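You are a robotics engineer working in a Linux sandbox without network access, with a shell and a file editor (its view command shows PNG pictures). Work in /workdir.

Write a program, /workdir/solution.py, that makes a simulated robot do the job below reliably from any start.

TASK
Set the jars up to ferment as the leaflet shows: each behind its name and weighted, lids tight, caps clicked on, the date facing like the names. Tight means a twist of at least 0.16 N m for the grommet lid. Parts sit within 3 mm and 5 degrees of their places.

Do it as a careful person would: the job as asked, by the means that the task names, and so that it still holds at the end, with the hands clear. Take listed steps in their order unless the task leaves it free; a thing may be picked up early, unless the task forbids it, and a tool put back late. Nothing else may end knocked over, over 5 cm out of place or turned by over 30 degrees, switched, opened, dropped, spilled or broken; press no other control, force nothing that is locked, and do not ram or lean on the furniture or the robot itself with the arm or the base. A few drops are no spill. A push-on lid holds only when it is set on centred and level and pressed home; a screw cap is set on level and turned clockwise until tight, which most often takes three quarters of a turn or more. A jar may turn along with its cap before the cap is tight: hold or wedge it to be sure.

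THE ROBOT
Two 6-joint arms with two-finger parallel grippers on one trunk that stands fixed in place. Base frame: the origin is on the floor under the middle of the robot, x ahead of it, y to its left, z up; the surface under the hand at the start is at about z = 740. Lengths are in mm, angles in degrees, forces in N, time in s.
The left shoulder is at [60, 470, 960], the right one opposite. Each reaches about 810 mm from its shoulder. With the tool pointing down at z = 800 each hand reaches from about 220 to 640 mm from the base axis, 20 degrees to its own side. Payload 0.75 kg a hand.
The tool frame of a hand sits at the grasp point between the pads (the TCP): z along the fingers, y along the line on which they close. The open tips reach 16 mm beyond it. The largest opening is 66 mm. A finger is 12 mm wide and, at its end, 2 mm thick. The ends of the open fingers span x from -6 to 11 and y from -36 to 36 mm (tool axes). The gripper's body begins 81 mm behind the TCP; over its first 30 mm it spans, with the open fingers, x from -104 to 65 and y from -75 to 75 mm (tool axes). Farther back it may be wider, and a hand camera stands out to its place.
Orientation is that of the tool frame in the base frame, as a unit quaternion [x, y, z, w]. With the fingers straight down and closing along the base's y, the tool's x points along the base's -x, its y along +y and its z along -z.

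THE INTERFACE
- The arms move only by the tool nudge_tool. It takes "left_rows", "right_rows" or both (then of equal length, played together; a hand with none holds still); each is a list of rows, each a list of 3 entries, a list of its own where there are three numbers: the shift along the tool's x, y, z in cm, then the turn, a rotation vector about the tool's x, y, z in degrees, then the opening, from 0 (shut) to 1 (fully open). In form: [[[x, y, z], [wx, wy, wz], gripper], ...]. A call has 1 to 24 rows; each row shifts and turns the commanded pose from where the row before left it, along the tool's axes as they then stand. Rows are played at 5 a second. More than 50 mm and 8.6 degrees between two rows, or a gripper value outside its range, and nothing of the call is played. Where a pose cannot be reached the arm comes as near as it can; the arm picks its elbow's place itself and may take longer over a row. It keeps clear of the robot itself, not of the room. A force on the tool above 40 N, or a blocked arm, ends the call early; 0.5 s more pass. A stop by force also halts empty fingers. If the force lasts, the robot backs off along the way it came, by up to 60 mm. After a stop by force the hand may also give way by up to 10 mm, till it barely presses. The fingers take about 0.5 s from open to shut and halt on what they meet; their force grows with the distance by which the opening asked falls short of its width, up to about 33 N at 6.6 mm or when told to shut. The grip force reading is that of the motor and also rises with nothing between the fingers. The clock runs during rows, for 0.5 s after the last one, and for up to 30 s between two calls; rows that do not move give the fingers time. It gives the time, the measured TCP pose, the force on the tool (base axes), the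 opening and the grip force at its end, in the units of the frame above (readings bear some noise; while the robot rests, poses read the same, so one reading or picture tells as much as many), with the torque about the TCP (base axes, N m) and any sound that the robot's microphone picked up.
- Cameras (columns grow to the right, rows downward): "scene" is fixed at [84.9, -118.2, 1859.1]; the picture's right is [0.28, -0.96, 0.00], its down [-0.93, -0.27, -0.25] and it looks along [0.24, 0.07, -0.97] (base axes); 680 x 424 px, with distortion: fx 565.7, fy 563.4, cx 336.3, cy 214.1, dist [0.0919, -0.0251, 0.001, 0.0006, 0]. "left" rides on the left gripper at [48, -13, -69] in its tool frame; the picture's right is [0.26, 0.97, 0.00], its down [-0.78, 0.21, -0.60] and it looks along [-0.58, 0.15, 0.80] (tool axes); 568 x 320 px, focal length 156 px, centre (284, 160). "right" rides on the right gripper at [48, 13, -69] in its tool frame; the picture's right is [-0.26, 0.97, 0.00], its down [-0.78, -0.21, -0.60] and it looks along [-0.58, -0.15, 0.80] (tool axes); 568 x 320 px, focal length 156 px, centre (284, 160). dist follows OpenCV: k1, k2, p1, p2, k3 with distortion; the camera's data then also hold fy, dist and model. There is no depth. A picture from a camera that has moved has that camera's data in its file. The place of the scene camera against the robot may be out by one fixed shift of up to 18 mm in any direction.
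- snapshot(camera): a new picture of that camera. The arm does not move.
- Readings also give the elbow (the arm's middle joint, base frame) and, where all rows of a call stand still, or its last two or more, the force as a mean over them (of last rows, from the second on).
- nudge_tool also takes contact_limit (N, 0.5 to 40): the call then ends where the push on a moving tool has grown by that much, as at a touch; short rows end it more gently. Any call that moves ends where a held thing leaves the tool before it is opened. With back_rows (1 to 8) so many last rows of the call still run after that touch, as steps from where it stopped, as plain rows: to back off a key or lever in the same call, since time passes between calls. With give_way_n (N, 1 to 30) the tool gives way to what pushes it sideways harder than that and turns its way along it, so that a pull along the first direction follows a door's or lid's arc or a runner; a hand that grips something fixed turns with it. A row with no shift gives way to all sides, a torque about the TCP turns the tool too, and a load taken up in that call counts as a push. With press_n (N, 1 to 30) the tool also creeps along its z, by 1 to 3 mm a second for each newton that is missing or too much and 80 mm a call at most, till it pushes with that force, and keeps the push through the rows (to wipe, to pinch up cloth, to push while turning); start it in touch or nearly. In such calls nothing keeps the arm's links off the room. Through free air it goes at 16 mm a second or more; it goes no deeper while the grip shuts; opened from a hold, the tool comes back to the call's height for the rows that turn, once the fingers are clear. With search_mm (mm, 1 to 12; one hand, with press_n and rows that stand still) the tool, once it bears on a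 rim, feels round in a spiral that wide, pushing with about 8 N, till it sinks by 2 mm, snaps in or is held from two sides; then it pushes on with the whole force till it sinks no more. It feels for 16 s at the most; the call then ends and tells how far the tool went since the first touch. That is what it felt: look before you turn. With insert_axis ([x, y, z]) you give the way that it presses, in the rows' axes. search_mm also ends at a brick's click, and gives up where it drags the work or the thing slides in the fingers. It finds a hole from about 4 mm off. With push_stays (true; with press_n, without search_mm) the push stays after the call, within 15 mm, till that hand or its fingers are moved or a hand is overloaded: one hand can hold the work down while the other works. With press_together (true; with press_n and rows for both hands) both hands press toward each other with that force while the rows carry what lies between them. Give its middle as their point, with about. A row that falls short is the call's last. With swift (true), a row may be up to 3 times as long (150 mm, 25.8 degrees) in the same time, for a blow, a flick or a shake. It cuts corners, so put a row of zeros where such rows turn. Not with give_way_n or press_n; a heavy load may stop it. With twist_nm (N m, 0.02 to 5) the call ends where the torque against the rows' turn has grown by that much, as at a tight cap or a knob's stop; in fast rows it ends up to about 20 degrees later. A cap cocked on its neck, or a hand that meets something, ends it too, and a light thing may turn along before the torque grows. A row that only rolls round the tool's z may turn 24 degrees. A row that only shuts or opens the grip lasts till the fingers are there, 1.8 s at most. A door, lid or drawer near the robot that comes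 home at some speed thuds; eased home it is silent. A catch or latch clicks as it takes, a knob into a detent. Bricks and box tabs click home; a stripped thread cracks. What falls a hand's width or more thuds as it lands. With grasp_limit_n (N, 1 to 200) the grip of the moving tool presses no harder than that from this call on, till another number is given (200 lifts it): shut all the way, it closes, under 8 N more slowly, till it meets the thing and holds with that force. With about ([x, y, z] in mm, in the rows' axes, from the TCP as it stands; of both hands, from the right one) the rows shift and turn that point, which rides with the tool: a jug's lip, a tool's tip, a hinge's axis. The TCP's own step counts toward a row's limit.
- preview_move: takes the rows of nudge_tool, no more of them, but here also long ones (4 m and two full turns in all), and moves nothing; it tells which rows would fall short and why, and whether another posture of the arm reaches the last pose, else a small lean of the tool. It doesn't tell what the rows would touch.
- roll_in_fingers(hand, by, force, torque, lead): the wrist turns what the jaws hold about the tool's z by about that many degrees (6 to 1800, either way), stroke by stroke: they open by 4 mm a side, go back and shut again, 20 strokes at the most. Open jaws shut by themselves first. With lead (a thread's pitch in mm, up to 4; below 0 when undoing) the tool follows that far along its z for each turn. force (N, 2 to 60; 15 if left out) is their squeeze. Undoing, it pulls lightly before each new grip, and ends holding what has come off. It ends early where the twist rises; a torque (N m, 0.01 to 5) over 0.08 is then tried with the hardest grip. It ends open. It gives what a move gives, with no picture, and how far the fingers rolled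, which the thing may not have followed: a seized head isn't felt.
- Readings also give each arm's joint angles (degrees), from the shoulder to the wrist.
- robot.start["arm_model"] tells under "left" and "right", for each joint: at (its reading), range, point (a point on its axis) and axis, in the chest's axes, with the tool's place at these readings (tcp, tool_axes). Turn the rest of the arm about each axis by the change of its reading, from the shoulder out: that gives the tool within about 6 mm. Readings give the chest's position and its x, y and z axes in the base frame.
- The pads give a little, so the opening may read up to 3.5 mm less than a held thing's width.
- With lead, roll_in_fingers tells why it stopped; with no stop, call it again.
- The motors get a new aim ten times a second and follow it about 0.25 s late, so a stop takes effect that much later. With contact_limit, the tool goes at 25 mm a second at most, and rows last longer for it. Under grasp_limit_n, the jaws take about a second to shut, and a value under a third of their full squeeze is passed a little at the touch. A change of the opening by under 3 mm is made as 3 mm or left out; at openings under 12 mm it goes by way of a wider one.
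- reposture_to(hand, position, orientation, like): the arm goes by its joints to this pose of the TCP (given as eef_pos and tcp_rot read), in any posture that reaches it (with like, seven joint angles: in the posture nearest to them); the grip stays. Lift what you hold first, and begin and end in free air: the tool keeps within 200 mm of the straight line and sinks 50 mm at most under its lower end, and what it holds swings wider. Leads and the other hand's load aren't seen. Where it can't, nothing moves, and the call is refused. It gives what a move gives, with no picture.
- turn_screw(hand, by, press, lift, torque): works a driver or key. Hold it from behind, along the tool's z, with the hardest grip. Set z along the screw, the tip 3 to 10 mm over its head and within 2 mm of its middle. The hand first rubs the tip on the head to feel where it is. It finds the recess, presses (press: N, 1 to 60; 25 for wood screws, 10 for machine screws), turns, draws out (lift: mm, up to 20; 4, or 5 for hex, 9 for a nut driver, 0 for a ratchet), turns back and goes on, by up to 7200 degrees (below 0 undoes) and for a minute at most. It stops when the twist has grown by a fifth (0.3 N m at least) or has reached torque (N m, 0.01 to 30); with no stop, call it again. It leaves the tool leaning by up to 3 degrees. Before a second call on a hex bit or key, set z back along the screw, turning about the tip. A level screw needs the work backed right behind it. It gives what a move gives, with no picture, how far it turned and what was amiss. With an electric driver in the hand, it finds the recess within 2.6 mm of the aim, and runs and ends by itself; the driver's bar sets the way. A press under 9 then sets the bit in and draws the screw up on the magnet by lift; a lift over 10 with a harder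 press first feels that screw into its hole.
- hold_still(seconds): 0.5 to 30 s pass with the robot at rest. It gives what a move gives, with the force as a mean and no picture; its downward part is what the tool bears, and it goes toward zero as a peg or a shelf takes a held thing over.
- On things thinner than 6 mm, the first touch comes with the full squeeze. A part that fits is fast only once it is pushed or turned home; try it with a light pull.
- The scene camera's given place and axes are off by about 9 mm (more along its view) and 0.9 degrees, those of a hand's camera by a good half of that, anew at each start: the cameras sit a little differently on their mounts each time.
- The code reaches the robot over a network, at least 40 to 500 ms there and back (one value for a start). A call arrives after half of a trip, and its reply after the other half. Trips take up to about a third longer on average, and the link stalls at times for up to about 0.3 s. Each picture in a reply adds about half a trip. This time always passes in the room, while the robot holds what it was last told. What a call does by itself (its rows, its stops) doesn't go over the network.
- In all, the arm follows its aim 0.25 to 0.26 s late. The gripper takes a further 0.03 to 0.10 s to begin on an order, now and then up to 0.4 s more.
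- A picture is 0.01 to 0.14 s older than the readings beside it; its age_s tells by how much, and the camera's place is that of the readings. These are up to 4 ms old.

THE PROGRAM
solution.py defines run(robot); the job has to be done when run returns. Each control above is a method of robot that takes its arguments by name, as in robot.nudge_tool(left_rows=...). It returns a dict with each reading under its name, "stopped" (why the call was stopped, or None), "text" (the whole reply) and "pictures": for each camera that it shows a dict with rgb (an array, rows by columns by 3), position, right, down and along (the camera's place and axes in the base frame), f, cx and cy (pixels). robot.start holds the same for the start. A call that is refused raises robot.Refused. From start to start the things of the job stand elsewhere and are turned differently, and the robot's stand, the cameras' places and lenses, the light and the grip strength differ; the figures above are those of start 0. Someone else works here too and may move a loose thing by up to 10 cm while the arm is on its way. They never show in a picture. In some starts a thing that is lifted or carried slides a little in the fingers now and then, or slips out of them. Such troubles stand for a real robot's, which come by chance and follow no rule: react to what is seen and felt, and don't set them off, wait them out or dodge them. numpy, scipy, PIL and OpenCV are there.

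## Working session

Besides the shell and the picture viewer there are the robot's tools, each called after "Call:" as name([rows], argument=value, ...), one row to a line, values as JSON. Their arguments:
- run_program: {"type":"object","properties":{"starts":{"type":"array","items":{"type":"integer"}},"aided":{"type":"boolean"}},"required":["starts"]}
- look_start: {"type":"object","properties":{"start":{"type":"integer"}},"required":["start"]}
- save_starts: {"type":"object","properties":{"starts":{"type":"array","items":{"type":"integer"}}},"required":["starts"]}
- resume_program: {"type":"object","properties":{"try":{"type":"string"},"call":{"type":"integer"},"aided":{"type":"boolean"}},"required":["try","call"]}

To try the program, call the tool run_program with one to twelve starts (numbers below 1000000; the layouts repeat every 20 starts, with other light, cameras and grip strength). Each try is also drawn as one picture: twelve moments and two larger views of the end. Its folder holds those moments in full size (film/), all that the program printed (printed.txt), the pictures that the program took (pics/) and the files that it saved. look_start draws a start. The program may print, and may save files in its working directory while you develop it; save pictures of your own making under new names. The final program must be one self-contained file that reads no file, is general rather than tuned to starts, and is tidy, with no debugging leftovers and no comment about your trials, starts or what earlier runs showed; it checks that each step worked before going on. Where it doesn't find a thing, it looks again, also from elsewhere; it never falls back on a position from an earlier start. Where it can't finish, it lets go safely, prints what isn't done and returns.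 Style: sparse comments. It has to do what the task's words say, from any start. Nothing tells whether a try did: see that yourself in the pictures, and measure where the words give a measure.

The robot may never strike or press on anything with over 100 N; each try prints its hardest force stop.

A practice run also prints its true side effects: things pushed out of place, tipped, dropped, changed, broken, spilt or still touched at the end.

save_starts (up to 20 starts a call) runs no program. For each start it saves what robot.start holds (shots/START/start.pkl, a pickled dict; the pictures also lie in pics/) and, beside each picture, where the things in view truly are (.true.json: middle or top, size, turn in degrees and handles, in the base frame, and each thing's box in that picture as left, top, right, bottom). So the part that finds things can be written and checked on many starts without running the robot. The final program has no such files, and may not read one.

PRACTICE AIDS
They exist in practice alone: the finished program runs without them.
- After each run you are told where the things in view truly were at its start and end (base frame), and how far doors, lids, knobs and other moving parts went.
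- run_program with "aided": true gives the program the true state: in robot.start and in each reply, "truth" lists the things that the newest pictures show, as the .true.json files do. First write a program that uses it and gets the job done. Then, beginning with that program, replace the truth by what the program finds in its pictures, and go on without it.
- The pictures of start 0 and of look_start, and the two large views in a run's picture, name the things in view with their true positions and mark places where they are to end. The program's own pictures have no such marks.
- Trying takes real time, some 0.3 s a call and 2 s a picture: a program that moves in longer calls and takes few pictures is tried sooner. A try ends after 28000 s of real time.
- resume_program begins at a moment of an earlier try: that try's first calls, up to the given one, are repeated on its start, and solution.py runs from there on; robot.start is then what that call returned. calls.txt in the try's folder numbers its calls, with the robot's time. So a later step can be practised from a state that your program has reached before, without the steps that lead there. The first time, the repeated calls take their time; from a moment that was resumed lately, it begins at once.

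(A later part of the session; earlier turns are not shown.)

View /workdir/view/t.png

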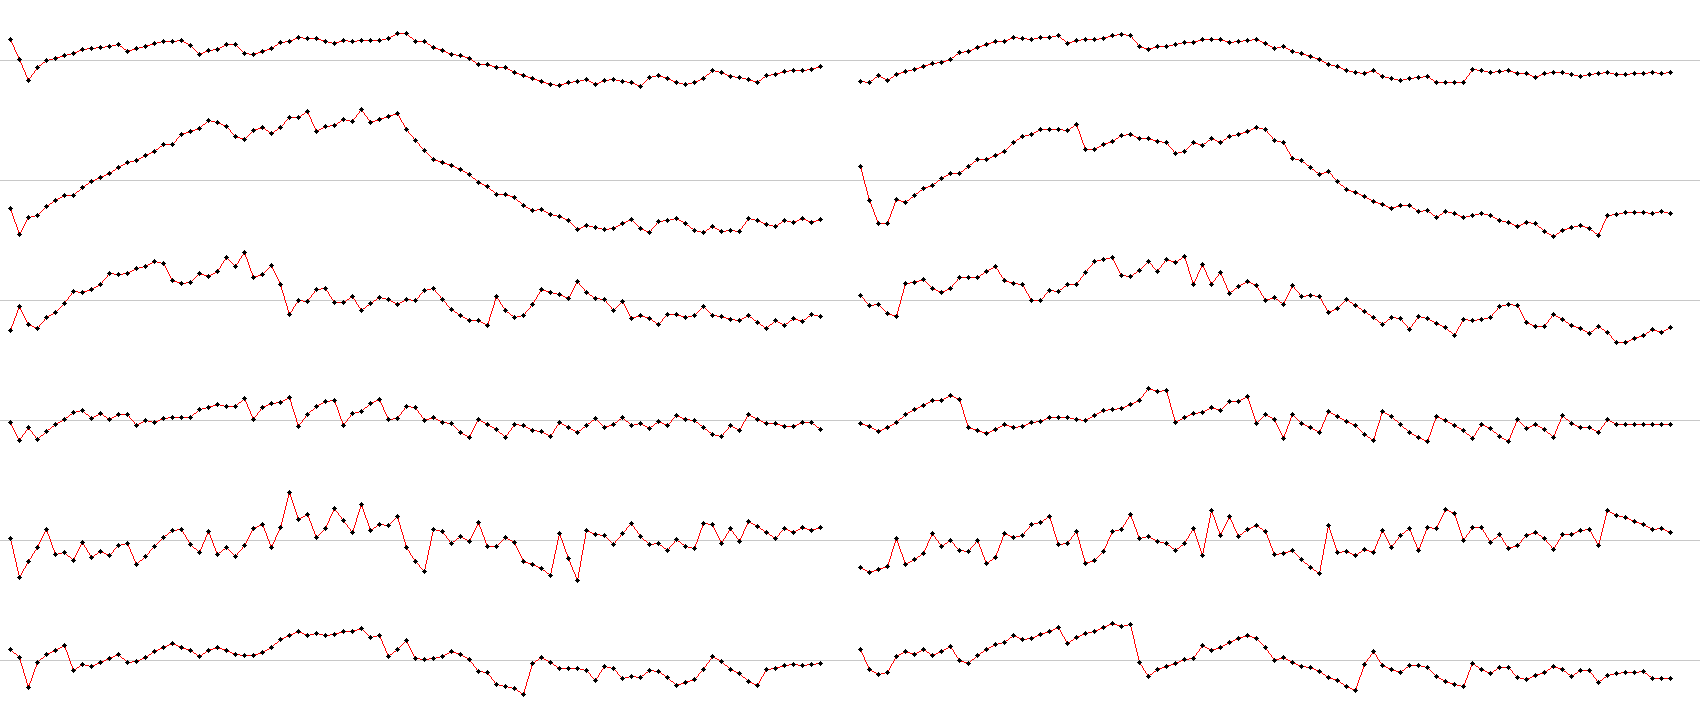

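```bash
cd /workdir; wc -l src/*.py dev/*.py; cat src/a_head.py src/b_arm.py
```

```text
    80 src/a_head.py
   185 src/b_arm.py
   244 src/c_view.py
   137 src/d_things.py
   127 src/e_plan.py
    69 src/g_job.py
     2 dev/_state.py
     8 dev/a1.py
    29 dev/a10.py
    10 dev/a11.py
    66 dev/a12.py
    22 dev/a2.py
    64 dev/a3.py
    23 dev/a4.py
    43 dev/a5.py
    24 dev/a6.py
    13 dev/a7.py
    32 dev/a8.py
    15 dev/a9.py
     4 dev/crop.py
    41 dev/e1.py
    20 dev/e2.py
    17 dev/e3.py
    22 dev/e4.py
    31 dev/env.py
    15 dev/k1.py
    11 dev/k2.py
    14 dev/k3.py
    11 dev/k4.py
    29 dev/lib.py
    23 dev/mont.py
    11 dev/p1.py
    21 dev/p2.py
    10 dev/p3.py
     8 dev/p4.py
    26 dev/plan1.py
    21 dev/rec.py
     5 dev/state.py
    10 dev/tile.py
    19 dev/v1.py
    75 dev/x1.py
     8 dev/x1a.py
    24 dev/x1b.py
    33 dev/x1c.py
    41 dev/x1d.py
    12 dev/x2.py
  1755 total
"""Sets up the fermenting set in the leaflet's order: slate, jars, weights, lids, airlocks, caps."""
from dataclasses import dataclass, field

import cv2
import numpy as np
from scipy.optimize import least_squares, minimize
from scipy.spatial.transform import Rotation

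X, Y, Z = np.eye(3)


class Trouble(Exception):
    """A step did not work."""


def turn(degrees):
    return cv2.Rodrigues(np.radians(np.asarray(degrees, float)))[0]


def turn_of(matrix):
    return Rotation.from_matrix(matrix).as_rotvec(degrees=True)


def norm(v):
    return float(np.linalg.norm(v))


def unit(v):
    return v / (np.linalg.norm(v, axis=-1, keepdims=True) + 1e-12)


def wrap(degrees):
    return (degrees + 180) % 360 - 180


def heading(v):
    return float(np.degrees(np.arctan2(v[1], v[0])))


def at_height(p, z):
    return np.array([p[0], p[1], z], float)


def grid(xs, ys, zs):
    return np.stack(np.meshgrid(xs, ys, zs, indexing="ij"), axis=-1).reshape(-1, 3)


@dataclass
class Pose:
    p: np.ndarray
    R: np.ndarray = field(default_factory=lambda: np.eye(3))

    def __matmul__(self, other):
        if isinstance(other, Pose):
            return Pose(self.p + self.R @ other.p, self.R @ other.R)
        return self.p + np.asarray(other, float) @ self.R.T

    def inv(self):
        return Pose(-self.R.T @ self.p, self.R.T)

    def shifted(self, by):
        return Pose(self.p + by, self.R)

    def towards(self, other, part):
        return Pose(self.p + part * (other.p - self.p), turn(part * turn_of(other.R @ self.R.T)) @ self.R)

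    @property
    def yaw(self):
        return heading(np.cross(self.R[:, 1], Z))

    @property
    def tilt(self):
        return float(np.degrees(np.arccos(np.clip(abs(self.R[2, 2]), 0, 1))))


def pointing(yaw, lean=0.0):
    """Tool axes: fingers down, the camera looking towards `yaw`, the fingers leaning that way."""
    return turn(yaw * Z) @ turn((180 - lean) * Y)


UPPER_ARM, FOREARM, HAND = np.array([60.0, 0, 300]), 300.0, 199.7
LOWEST = np.array([-172, -100, 22, -172, 8, -172])
HIGHEST = np.array([172, 67, 174, 172, 122, 172])
SAG = np.array([0, -0.135, -0.19, -0.8, -0.8, 0])  # degrees per N m
GIVE = np.array([1.0, 0.25, 0.3, 4, 1.5, 5.5])  # degrees per N m
FRICTION = np.array([0.25, 0.5, 0.5, 0.12, 0.2, 0.4])  # degrees
MOUNTS = {"left": Pose(np.array([47.8, -12.5, -69.3]), turn([-31.15, -24.0, 72.4])),
          "right": Pose(np.array([47.9, 12.5, -70.0]), turn([-25.7, -33.37, 100.8]))}
OFFSET, BASE, MOUNT_TURN, MOUNT_SHIFT, LENS, FLEX = (slice(*s) for s in
                                                     ((0, 6), (6, 9), (9, 12), (12, 15), (15, 18), (18, 20)))
SPREAD = np.repeat([3, 8, 0.6, 6, 0.5, 0.04], [6, 3, 3, 3, 3, 2])
WIDEST = 66.0
PAD = np.array([0.0, 0, 11])


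class Arm:
    """One arm. Poses are true ones; `errors` holds how they differ from the motors' readings."""

    def __init__(self, robot, name):
        self.robot, self.name = robot, name
        self.side = 1 if name == "left" else -1
        self.shoulder = np.add(robot.start["chest position"], robot.start["arm_model"][name]["point"][1])
        self.errors = np.zeros(len(SPREAD))
        self.grip = WIDEST
        self.trim, self.drag = np.array([0, 0.7, 0.6, -0.4, 0.2, 0]), np.zeros(6)
        self.push = np.zeros(3)
        self.sightings = []
        self.read(robot.start)
        self.aim, self.command = self.q.copy(), self.q.copy()

    def chain(self, q):
        s = self.side
        upper = turn(-s * q[0] * Z) @ turn(q[1] * Y)
        fore = upper @ turn((q[2] - 90) * Y)
        rolled = fore @ turn(-s * q[3] * X)
        hand = rolled @ turn(q[4] * Y) @ turn(-s * q[5] * X) @ turn(90 * Y)
        elbow = self.shoulder + upper @ UPPER_ARM
        wrist = elbow + FOREARM * fore[:, 0]
        axes = np.array([-s * Z, upper[:, 1], upper[:, 1], -s * fore[:, 0], rolled[:, 1], -s * hand[:, 2]])
        points = np.array([self.shoulder, self.shoulder, elbow, wrist, wrist, wrist])
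        return Pose(wrist + HAND * hand[:, 2], hand), axes, points

    def solve(self, pose):
        w = pose.p - HAND * pose.R[:, 2] - self.shoulder
        a, b, d = norm(UPPER_ARM), FOREARM, norm(w)
        crank = np.degrees(np.arctan2(UPPER_ARM[0], UPPER_ARM[2]))
        at_shoulder, at_elbow = np.degrees(np.arccos(np.clip(
            [(a * a + d * d - b * b) / (2 * a * d), (a * a + b * b - d * d) / (2 * a * b)], -1, 1)))
        lift = np.degrees(np.arctan2(np.hypot(w[0], w[1]), w[2])) - at_shoulder - crank
        bend = 180 - at_elbow + crank
        m = (turn(heading(w) * Z) @ turn((lift + bend - 90) * Y)).T @ pose.R @ turn(-90 * Y)
        wrist = np.degrees([np.arctan2(m[1, 0], -m[2, 0]), np.arccos(np.clip(m[0, 0], -1, 1)),
                            np.arctan2(m[0, 1], m[0, 2])])
        return np.array([-self.side * heading(w), lift, bend, -self.side * wrist[0], wrist[1], -self.side * wrist[2]])

    def gravity(self, q):
        tool, axes, points = self.chain(q)
        shoulder, elbow, wrist = points[1:4]
        torque = np.zeros(6)
        for joints, mass, centre in ((2, 0.8, (shoulder + elbow) / 2), (3, 0.75, (elbow + wrist) / 2),
                                     (5, 0.9, wrist + 0.45 * (tool.p - wrist))):
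            arm = centre - points[:joints]
            torque[:joints] += 9.81e-3 * mass * (arm[:, 0] * axes[:joints, 1] - arm[:, 1] * axes[:joints, 0])
        return torque

    def offsets(self, q, errors):
        off = errors[OFFSET].copy()
        off[1:3] += errors[FLEX] * (self.gravity(q)[1:3] - [8, 3.7])
        return off

    def tool_at(self, q, errors=None):
        errors = self.errors if errors is None else errors
        return self.chain(q + self.offsets(q, errors))[0].shifted(errors[BASE])

    def joints_for(self, pose):
        q = self.solve(pose.shifted(-self.errors[BASE]))
        return q - self.offsets(q, self.errors)

    def mount(self, errors=None):
        errors = self.errors if errors is None else errors
        nominal = MOUNTS[self.name]
        return Pose(nominal.p + errors[MOUNT_SHIFT], turn(errors[MOUNT_TURN]) @ nominal.R)

    def reaches(self, pose, spare=0.0):
        q = self.joints_for(pose)
        return bool(np.all(q > LOWEST + spare) and np.all(q < HIGHEST - spare))

    @property
    def tool(self):
        return self.tool_at(self.q)

    def read(self, reply):
        def get(key):
            return reply[f"{self.name}_{key}"]
        self.q = self.solve(Pose(np.array(get("eef_pos")), Rotation.from_quat(get("tcp_rot")).as_matrix()))
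        self.opening = get("opening")
        self.force = np.array(reply.get(f"{self.name}_mean force", get("contact_force")))
        self.torque = np.array(get("wrist_torque"))
        self.reply = reply
        return reply

    def play(self, commands, **options):
        """Plays joint commands as rows of nudge_tool."""
        for first in range(0, len(commands), 24):
            rows, pose = [], self.chain(self.command)[0]
            for self.command in commands[first:first + 24]:
                goal = self.chain(self.command)[0]
                step, pose = pose.inv() @ goal, goal
                rows.append([(step.p / 10).tolist(), turn_of(step.R).tolist(), self.grip / WIDEST])
            reply = self.read(self.robot.nudge_tool(**{self.name + "_rows": rows}, **options))
            if reply["stopped"] or "out of reach" in reply["text"]:
                self.resume()
                break
        return reply

    def command_for(self, q):
        tool, axes, points = self.chain(q)
        torque = np.sum(axes * np.cross(tool @ PAD - points, self.push), axis=1) / 1000
        return q + SAG * self.gravity(q) + GIVE * torque + self.drag + self.trim

    def follow(self, path, rest=0, **options):
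        """Follows joint values, one a row, allowing for the joints' sag and friction."""
        commands = []
        for q in path:
            self.drag = np.clip(self.drag + 5 * (q - self.aim), -FRICTION, FRICTION)
            self.aim = q
            commands.append(self.command_for(q))
            last = commands[-2] if len(commands) > 1 else self.command
            step = self.chain(last)[0].inv() @ self.chain(commands[-1])[0]
            parts = int(max(norm(step.p) / 46, norm(turn_of(step.R)) / 8.2)) + 1
            commands[-1:] = np.linspace(last, commands[-1], parts + 1)[1:]
        return self.play(commands + commands[-1:] * rest, **options)

    def resume(self):
        """Takes up the command again after the robot has changed it by itself."""
        self.aim, self.drag = self.q.copy(), np.zeros(6)
        self.command = self.q + SAG * self.gravity(self.q) + self.trim

    def line(self, start, goal, speed):
        rows = int(max(norm(goal.p - start.p) * 5 / speed, norm(turn_of(goal.R @ start.R.T)) / 6.5)) + 1
        return [self.joints_for(start.towards(goal, k / rows)) for k in range(1, rows + 1)]

    def sweep(self, start, end):
        """Joint values from `start` to `end`, eased at both ends."""
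        shift = self.chain(start)[0].inv() @ self.chain(end)[0]
        rows = int(max(norm(shift.p) / 28, norm(turn_of(shift.R)) / 5.5, max(abs(end - start)) / 7)) + 1
        parts = np.arange(1, rows + 1) / rows
        return [start + (part - np.sin(2 * np.pi * part) / 12) * (end - start) for part in parts]

    @property
    def goal(self):
        return self.tool_at(self.aim)

    def move(self, *goals, speed=190, rest=0, **options):
        path, start = [], self.goal
        for goal in goals:
            path += self.line(start, goal, speed)
            start = goal
        return self.follow(path, rest, **options)

    def fingers(self, opening, rest=2, **options):
        self.grip = float(np.clip(opening, 0, WIDEST))
        return self.play([self.command] * (1 + rest), **options)

    def settle(self, goal, within=0.6, point=np.zeros(3), tries=6):
        """Comes down on `goal` again and again, till `point` of the tool is over its place."""
        q = self.joints_for(goal)
        way = np.sign(self.joints_for(goal.shifted(-Z)) - q + [0.01, 0, 0.02, 0.01, 0, 0.01])
        for k in range(tries):
            self.follow([q - way * FRICTION * part for part in (1.2, 1.2, 0.8, 0.4, 0)])
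            miss = self.tool @ point - goal @ point
            self.trim += np.clip((0.9 if k == 0 else 0.6) * (q - self.q), -1.5, 1.5)
            if norm(miss[:2]) < within and abs(miss[2]) < 2 and norm(turn_of(self.tool.R @ goal.R.T)) < 1:
                break
        return miss

    def look(self):
        picture = self.robot.snapshot(camera=self.name)["pictures"][self.name]
        axes = Rotation.from_matrix(np.array([picture[k] for k in ("right", "down", "along")]).T).as_matrix()
        camera = Pose(np.array(picture["position"], float), axes)
        self.sightings.append((self.chain(self.q)[0].inv() @ camera).p)
        given = Pose(np.median(self.sightings, axis=0), MOUNTS[self.name].R)
        return View(self, picture, self.solve(camera @ given.inv()), self.opening)
```

```bash
cd /workdir; cat src/c_view.py src/d_things.py
```

```text
MAT_Z, CADDY_Z = 754.0, 790.0
POCKETS = np.array([[0, 100.0, 0], [0, 0, 0], [0, -100, 0]])
SLOT = np.array([45.0, -50, 0])
FINGER = np.array([[5.3, 0, 16.8], [-1.5, 0, 16.8], [-23.9, 6.2, -46], [17.6, 22.8, -30], [8.5, 2.2, 16]])
KNUCKLE = np.array([[17, 2, -14], [29, 5, -36], [33, 7, -52], [33, 38, -52], [28, 36, -36], [-24, 6, -62],
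                    [-24, 40, -62]])


@dataclass
class Outline:
    """Points on edges, the edges' directions there, and which side is the outer one."""
    points: np.ndarray
    along: np.ndarray
    out: np.ndarray

    def __add__(self, other):
        return Outline(*(np.vstack([getattr(self, k), getattr(other, k)]) for k in ("points", "along", "out")))

    def __getitem__(self, keep):
        return Outline(self.points[keep], self.along[keep], self.out[keep])

    def moved(self, pose):
        return Outline(pose @ self.points, self.along @ pose.R.T, self.out @ pose.R.T)

    def flipped(self):
        return Outline(self.points, self.along, -self.out)


NOTHING = Outline(*np.zeros((3, 0, 3)))


def segment(a, b, out, count, margin=0.08):
    a, b = np.array(a, float), np.array(b, float)
    points = a + np.linspace(margin, 1 - margin, count)[:, None] * (b - a)
    return Outline(points, np.tile(unit(b - a), (count, 1)), np.tile(unit(np.array(out, float)), (count, 1)))


def circle(radius, centre, count=36):
    angles = np.arange(count) * 2 * np.pi / count
    out = np.stack([np.cos(angles), np.sin(angles), 0 * angles], axis=1)
    return Outline(radius * out + centre, np.cross(Z, out), out)


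def rectangle(centre, half_x, half_y, count_x, count_y, margin=0.08):
    return sum((segment(centre + s * a - b, centre + s * a + b, s * a, count, margin) for s in (1, -1)
                for a, b, count in ((half_x * X, half_y * Y, count_y), (half_y * Y, half_x * X, count_x))), NOTHING)


def finger_outline(opening):
    outline = NOTHING
    for side in (1, -1):
        near, far, root, back, tip = (FINGER + opening / 2 * Y) * [1, side, 1]
        middle = (near + far + root + back) / 4
        outline += segment(near, far, Z - side * Y, 4, 0.2)
        outline += segment(far, root, (far + root) / 2 - middle, 16, 0.05)
        outline += segment(tip, tip + 0.85 * (back - tip), (tip + back) / 2 - middle, 10, 0.1)
    return outline


CADDY_BORDER = rectangle(8 * X, 52, 150, 12, 30)
CADDY_TOP = sum((circle(29, pocket).flipped() for pocket in POCKETS), CADDY_BORDER)
SLOT_RIM = rectangle(SLOT, 3.4, 25.6, 2, 8, 0.15).flipped()


def sample(image, uv):
    """The image's values at any array of pixel positions."""
    flat = np.clip(uv.reshape(-1, 2), -9, 9999).astype(np.float32)
    flat = np.pad(flat, ((0, -len(flat) % 256), (0, 0))).reshape(-1, 256, 2)
    values = cv2.remap(np.asarray(image, np.float32), flat, None, cv2.INTER_LINEAR, borderMode=cv2.BORDER_REPLICATE)
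    return values.reshape(-1, *image.shape[2:])[:uv.size // 2].reshape(uv.shape[:-1] + image.shape[2:])


def blur(image, sigma):
    return cv2.GaussianBlur(np.asarray(image, np.float32), (0, 0), sigma)


class View:
    """A picture of a hand's camera."""

    def __init__(self, arm, picture, q, opening):
        self.arm, self.q, self.opening = arm, q, opening
        self.rgb = np.asarray(picture["rgb"], np.float32)
        self.lens = np.array([picture["f"], picture["cx"] - 0.5, picture["cy"] - 0.5])
        self.smooth = blur(self.rgb, 0.6)
        self.log = np.log(self.smooth + 12)
        self.grain = 1 + np.median(np.linalg.norm(np.diff(self.smooth[:120], axis=1), axis=2))
        self.update()

    def update(self):
        self.tool = self.arm.tool_at(self.q)
        self.camera = self.tool @ self.arm.mount()
        self.hidden = np.zeros(self.rgb.shape[:2], np.uint8)
        for side in (1, -1):
            for part in (FINGER, np.vstack([FINGER[2:4], KNUCKLE])):
                self.cover(self.hidden, self.tool @ ((part + self.opening / 2 * Y) * [1, side, 1]))
        self.hidden = cv2.dilate(self.hidden, np.ones((5, 5)))
        self.hidden[[0, 1, -2, -1]] = self.hidden[:, [0, 1, -2, -1]] = 1

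    def project(self, points, camera=None, errors=None):
        camera = camera or self.camera
        lens = self.lens + (self.arm.errors if errors is None else errors)[LENS]
        local = (points - camera.p) @ camera.R
        return lens[0] * local[..., :2] / np.maximum(local[..., 2:], 3) + lens[1:]

    def cover(self, mask, points):
        hull = cv2.convexHull(np.clip(self.project(points), -3000, 3000).round().astype(np.int32))
        cv2.fillConvexPoly(mask, hull, 1)
        return mask

    def trace(self, outline, camera=None):
        """Where an outline lies in the picture, and its outward normals there."""
        uv = self.project(outline.points, camera)
        along = unit(self.project(outline.points + 0.1 * outline.along, camera) - uv)
        normal = along[..., ::-1] * [1, -1]
        out = self.project(outline.points + 0.1 * outline.out, camera) - uv
        return uv, normal * np.sign(np.sum(normal * out, axis=-1, keepdims=True))

    def contrast(self, uv, normal):
        return np.linalg.norm(sample(self.smooth, uv + 0.7 * normal) - sample(self.smooth, uv - 0.7 * normal), axis=-1)

    def edges(self, image, outline, reach, least, camera=None, hidden=None):
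        """The strongest drop of `image` across each point of the outline, within `reach` pixels."""
        uv, normal = self.trace(outline, camera)
        steps = np.arange(-reach - 1.5, reach + 1.51, 0.25)
        probes = uv[:, None] + steps[None, :, None] * normal[:, None]
        profile = sample(image, probes)
        drop = profile[:, :-8] - profile[:, 8:]
        best = drop.argmax(axis=1)
        inner = np.clip(best, 2, drop.shape[1] - 3)
        before, peak, after = (drop[np.arange(len(uv)), inner + k] for k in (-2, 0, 2))
        offset = steps[inner + 4] + 0.25 * (before - after) / np.minimum(before - 2 * peak + after, -1e-9)
        covered = sample(self.hidden if hidden is None else hidden, probes).max(axis=1) > 0
        return uv + offset[:, None] * normal, normal, (best == inner) & (peak > least) & ~covered, ~covered

    def warmth(self):
        """+1 on wood, -1 on the blue mat, 0 where the fingers are."""
        warm = self.log[..., 0] - self.log[..., 2]
        return np.clip((warm - 0.1) / 0.25, -1, 1) * (1 - self.hidden)


def caddy_pose(values):
    return Pose(at_height(values, CADDY_Z), turn(values[2] * Z))


def spot_caddy(view):
    """Rough x, y and yaw of the caddy: a long wooden top with the mat all round it."""
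    cell, corner = 4, np.array([50, -550])
    x, y = np.meshgrid(*(c + cell * np.arange(n) for c, n in zip(corner, (170, 275))), indexing="ij")
    plan = sample(view.warmth(), view.project(np.stack([x, y, 0 * x + CADDY_Z], axis=-1))).astype(np.float32)
    found = []
    for yaw in range(-30, 31, 4):
        u, v = np.meshgrid(*[cell * np.arange(-48, 49)] * 2, indexing="ij")
        local = np.stack([u, v, 0 * u], axis=-1) @ turn(yaw * Z) - 8 * X
        depth = np.maximum(abs(local[..., 0]) - 52, abs(local[..., 1]) - 150)
        inside, around = depth < -4, (depth > 4) & (depth < 32)
        score = cv2.filter2D(plan, -1, (inside / inside.sum() - around / around.sum()).astype(np.float32),
                             borderType=cv2.BORDER_CONSTANT)
        k = np.unravel_index(score.argmax(), score.shape)
        found.append((score[k], x[k], y[k], yaw))
    score, *values = max(found)
    return np.array(values, float) if score > 0.9 else None


def nudged(camera, by):
    return Pose(camera.p + 3 * by[3:], turn(by[:3]) @ camera.R)


def match_caddy(view, caddy):
    """The caddy's edges in a view whose camera is known only roughly."""
    top = CADDY_TOP.moved(caddy)
    wood = view.warmth() > 0.5
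    if wood.sum() < 500:
        return None
    red = view.log[..., 0]
    under = view.cover(np.zeros_like(view.hidden), caddy @ CADDY_BORDER.points) > 0
    level = np.percentile(red[wood & under] if (wood & under).sum() > 200 else red[wood], 70)
    bright = ((wood & (red > level - 0.2)) - 0.5) * (1 - view.hidden)
    by = np.zeros(6)
    for sigma, depth in ((6, 12), (3, 6), (1.5, 3)):
        smooth = blur(bright, sigma) * (1 - view.hidden)

        def misfit(v):
            inner, outer = (sample(smooth, view.project(top.points + s * depth * top.out, nudged(view.camera, v)))
                            for s in (-1, 1))
            return np.sum(outer - inner) + 0.05 * v @ v
        by = minimize(misfit, by, method="Powell", options=dict(xtol=0.05, ftol=1e-3)).x
    top = (CADDY_TOP + SLOT_RIM).moved(caddy)
    for reach in (5, 3, 2):
        uv, normal, good, free = view.edges(view.rgb[..., 0] ** 1.5, top, reach, 250, nudged(view.camera, by))

        def misses(v):
            return np.sum((view.project(top.points, nudged(view.camera, v)) - uv) * normal, axis=1)[good]
        by = least_squares(lambda v: np.r_[misses(v), 0.01 * v], by, loss="soft_l1", f_scale=0.3).x
    if good.sum() < 60 or good.sum() < 0.7 * free.sum() or np.median(abs(misses(by))) > 0.4:
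        return None
    return (CADDY_TOP + SLOT_RIM).points[good], uv[good], normal[good]


def match_fingers(arm, views):
    """Finds the camera's place on its mount roughly, from the dark fingers."""
    outline = finger_outline(views[0].opening)
    light = np.max([view.log.max(axis=2) for view in views], axis=0)
    light = np.clip(light, *np.percentile(light, [15, 45]))
    nominal, shift = MOUNTS[arm.name], np.zeros(3)
    for sigma in (9, 5, 2.5, 1.2):
        smooth = blur(light, sigma)

        def misfit(v):
            uv, normal = views[0].trace(outline, nominal.shifted(v))
            return np.mean(sample(smooth, uv - sigma * normal) - sample(smooth, uv + sigma * normal)) + 1e-5 * v @ v
        shift = minimize(misfit, shift, method="Powell", options=dict(xtol=0.05, ftol=1e-4)).x
    arm.errors[MOUNT_SHIFT] = shift


def calibrate(arm, views, matches, caddy, caddy_spread):
    """Fits the arm's errors, and the caddy's x, y and yaw, to the edges of the caddy and the fingers."""
    count = len(SPREAD)
    values, fingers = np.r_[arm.errors, caddy], []
    for view in views:
        outline = finger_outline(view.opening)
        uv, normal, good, _ = view.edges(-blur(view.rgb.max(axis=2), 0.6), outline, 3, 20, arm.mount(), 0 * view.hidden)
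        fingers.append((outline.points[good], uv[good], normal[good]))

    def misses(v):
        errors, mount = v[:count], arm.mount(v[:count])
        parts = []
        for view, match, (points, uv, normal) in zip(views, matches, fingers):
            parts.append(np.sum((view.project(points, mount, errors) - uv) * normal, axis=1) / 0.5)
            if match:
                points, uv, normal = match
                seen = view.project(caddy_pose(v[count:]) @ points, arm.tool_at(view.q, errors) @ mount, errors)
                parts.append(np.sum((seen - uv) * normal, axis=1) / 0.4)
        return np.concatenate(parts)

    def with_priors(v):
        return np.r_[misses(v), v[:count] / SPREAD, (v[count:] - caddy) / caddy_spread]
    values = least_squares(with_priors, values).x
    values = least_squares(with_priors, values, loss="soft_l1").x
    arm.errors = values[:count]
    for view in views:
        view.update()
    return values[count:], float(np.median(abs(misses(values))))


@dataclass
class Kind:
    name: str
    radius: float
    height: float
    width: float  # between the fingers
    gap: float  # their opening round it
    pads: float  # the height at which they take it
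    lift: float  # frees it from its stand
    lean: float  # the most that the hand leans to fit it
    weight: float = 0.0


SLATE = Kind("slate", 25, 70, 6, 30, 52, 38, 30, 0.4)
JAR = Kind("jar", 28, 100, 56, 66, 68, 48, 20, 2.5)
WEIGHT = Kind("weight", 19, 22, 12, 30, 16.5, 34, 15, 0.3)
LID = Kind("lid", 28, 27, 56, 66, 9, 34, 0)
AIRLOCK = Kind("airlock", 16, 66, 32, 52, 48, 34, 50)
CAP = Kind("cap", 19, 12, 38, 56, 8, 24, 15)


@dataclass(eq=False)
class Thing:
    kind: Kind
    pose: Pose  # of the middle of its foot
    label: str = ""

    def __str__(self):
        return f"{self.label} {self.kind.name}".strip()

    @property
    def block(self):
        if self.kind is SLATE:
            return Block(self.pose, 3, 25, 0, self.pose.p[2] + SLATE.height)
        return Block(self.pose, 0, 0, self.kind.radius, self.pose.p[2] + self.kind.height)


@dataclass
class Block:
    """An upright obstacle: a rectangle with a round border, up to a height."""
    pose: Pose
    half_x: float
    half_y: float
    radius: float
    top: float

    def distance(self, points):
        local = abs((points - self.pose.p) @ self.pose.R)[..., :2] - [self.half_x, self.half_y]
        aside = np.linalg.norm(np.maximum(local, 0), axis=-1) + np.minimum(local.max(axis=-1), 0) - self.radius
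        return np.maximum(aside, points[..., 2] - self.top)


def ring(radius, z, eye=None, half=0):
    """A level circle; with `half` 1 or -1, the half that faces the eye or the other one."""
    outline = circle(radius, z * Z, int(24 + radius))
    return outline[half * np.sum(outline.out * (eye - outline.points), axis=1) >= 0] if half else outline


def drum(radius, low, high, eye):
    """The silhouette of an upright cylinder."""
    outline, away = ring(radius, high, eye, -1) + ring(radius, low, eye, 1), norm(eye[:2])
    if away > 1.2 * radius:
        for side in (1, -1):
            out = turn((heading(eye) + side * np.degrees(np.arccos(radius / away))) * Z)[:, 0]
            outline += segment(radius * out + low * Z, radius * out + high * Z, out, int((high - low) / 4))
    return outline


def slab(half_x, half_y, low, high, eye):
    """The edges of a box that border on faces which the eye sees."""
    outline, half, middle = NOTHING, np.array([half_x, half_y, (high - low) / 2]), (high + low) / 2 * Z
    for k, (a, b) in enumerate(((Y, Z), (X, Z), (X, Y))):
        for u, v in ((a, b), (a, -b), (-a, b), (-a, -b)):
            centre, along = middle + (u + v) * half, np.eye(3)[k] * half
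            if u @ (eye - centre) > 0 or v @ (eye - centre) > 0:
                outline += segment(centre - along, centre + along, u + v, int(half[k] / 2) + 2, 0.15)
    return outline


def outline_of(kind, eye):
    if kind is SLATE:
        edges = slab(3, 25, 0, 70, eye)
        return edges[edges.points[:, 2] > 27]
    if kind is JAR:
        return ring(25, 76) + ring(21, 100) + ring(24, 100)
    if kind is WEIGHT:
        return ring(19, 8)
    if kind is LID:
        return ring(27.5, 16.5) + drum(10, 16.5, 27.5, eye)
    if kind is AIRLOCK:
        return drum(16, 23, 66, eye) + ring(16, 66, eye, 1) + ring(13.7, 66)
    return drum(19, 0.5, 11, eye)


def displaced(pose, by):
    """`pose` shifted by by[:3] and turned by by[3:]."""
    return Pose(pose.p + by[:3], turn(by[3:]) @ pose.R)


def search(view, outline, reach, hidden):
    """The level shift, within `reach`, that lays an outline best on the picture's edges."""
    best, normal = np.zeros(3), view.trace(outline)[1]
    pixel = norm(outline.points.mean(axis=0) - view.camera.p) / view.lens[0]
    for step, reach in ((1.2 * pixel, reach), (0.4 * pixel, 1.3 * pixel)):
        steps = step * np.arange(-int(reach / step), int(reach / step) + 1)
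        shifts = best + grid(steps, steps, [0])
        uv = view.project(outline.points + shifts[:, None])
        free = sample(hidden, uv) == 0
        strength = view.contrast(uv, normal)
        score = np.sum(free * strength / (strength + 3 * view.grain), axis=1) / (free.sum(axis=1) + 0.2 * len(normal))
        best = shifts[score.argmax()]
    return best


def fit(view, outline, pose, spread, hidden, about=None):
    """Fits the pose of an outline to the edges near it. Gives the pose and the part of the outline that was met."""
    about = Pose(outline.points.mean(axis=0) if about is None else about)
    centre, local, by = pose @ about, outline.moved(about.inv()), np.zeros(6)
    steps = np.arange(-2, 2.01, 0.25)
    for width in (1.5, 1.0, 0.8):
        uv, normal = view.trace(local.moved(displaced(centre, by)))
        probes = uv[:, None] + steps[None, :, None] * normal[:, None]
        strength = view.contrast(probes, normal[:, None])
        peaks = (strength[:, 1:-1] >= strength[:, :-2]) & (strength[:, 1:-1] > strength[:, 2:])
        best = np.argmax(peaks * strength[:, 1:-1] * np.exp(-0.5 * (steps[1:-1] / width) ** 2), axis=1)
        before, peak, after = (strength[np.arange(len(uv)), best + k] for k in range(3))
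        offset = steps[best + 1] + 0.125 * (before - after) / np.minimum(before - 2 * peak + after, -1e-9)
        free = sample(hidden, probes).max(axis=1) == 0
        good = free & peaks.any(axis=1) & (peak > 2.5 * view.grain)
        found, trust = uv + offset[:, None] * normal, peak / (peak + 4 * view.grain)

        def misses(v):
            return np.sum((view.project(displaced(centre, v) @ local.points) - found) * normal, axis=1)
        by = spread * least_squares(lambda v: np.r_[(trust * misses(v * spread))[good] / 0.4, v], by / (spread + 1e-9),
                                    loss="soft_l1", max_nfev=12).x
    met = good & (abs(misses(by)) < 0.6)
    return displaced(centre, by) @ about.inv(), met.sum() / max(free.sum(), 0.35 * len(uv))
```

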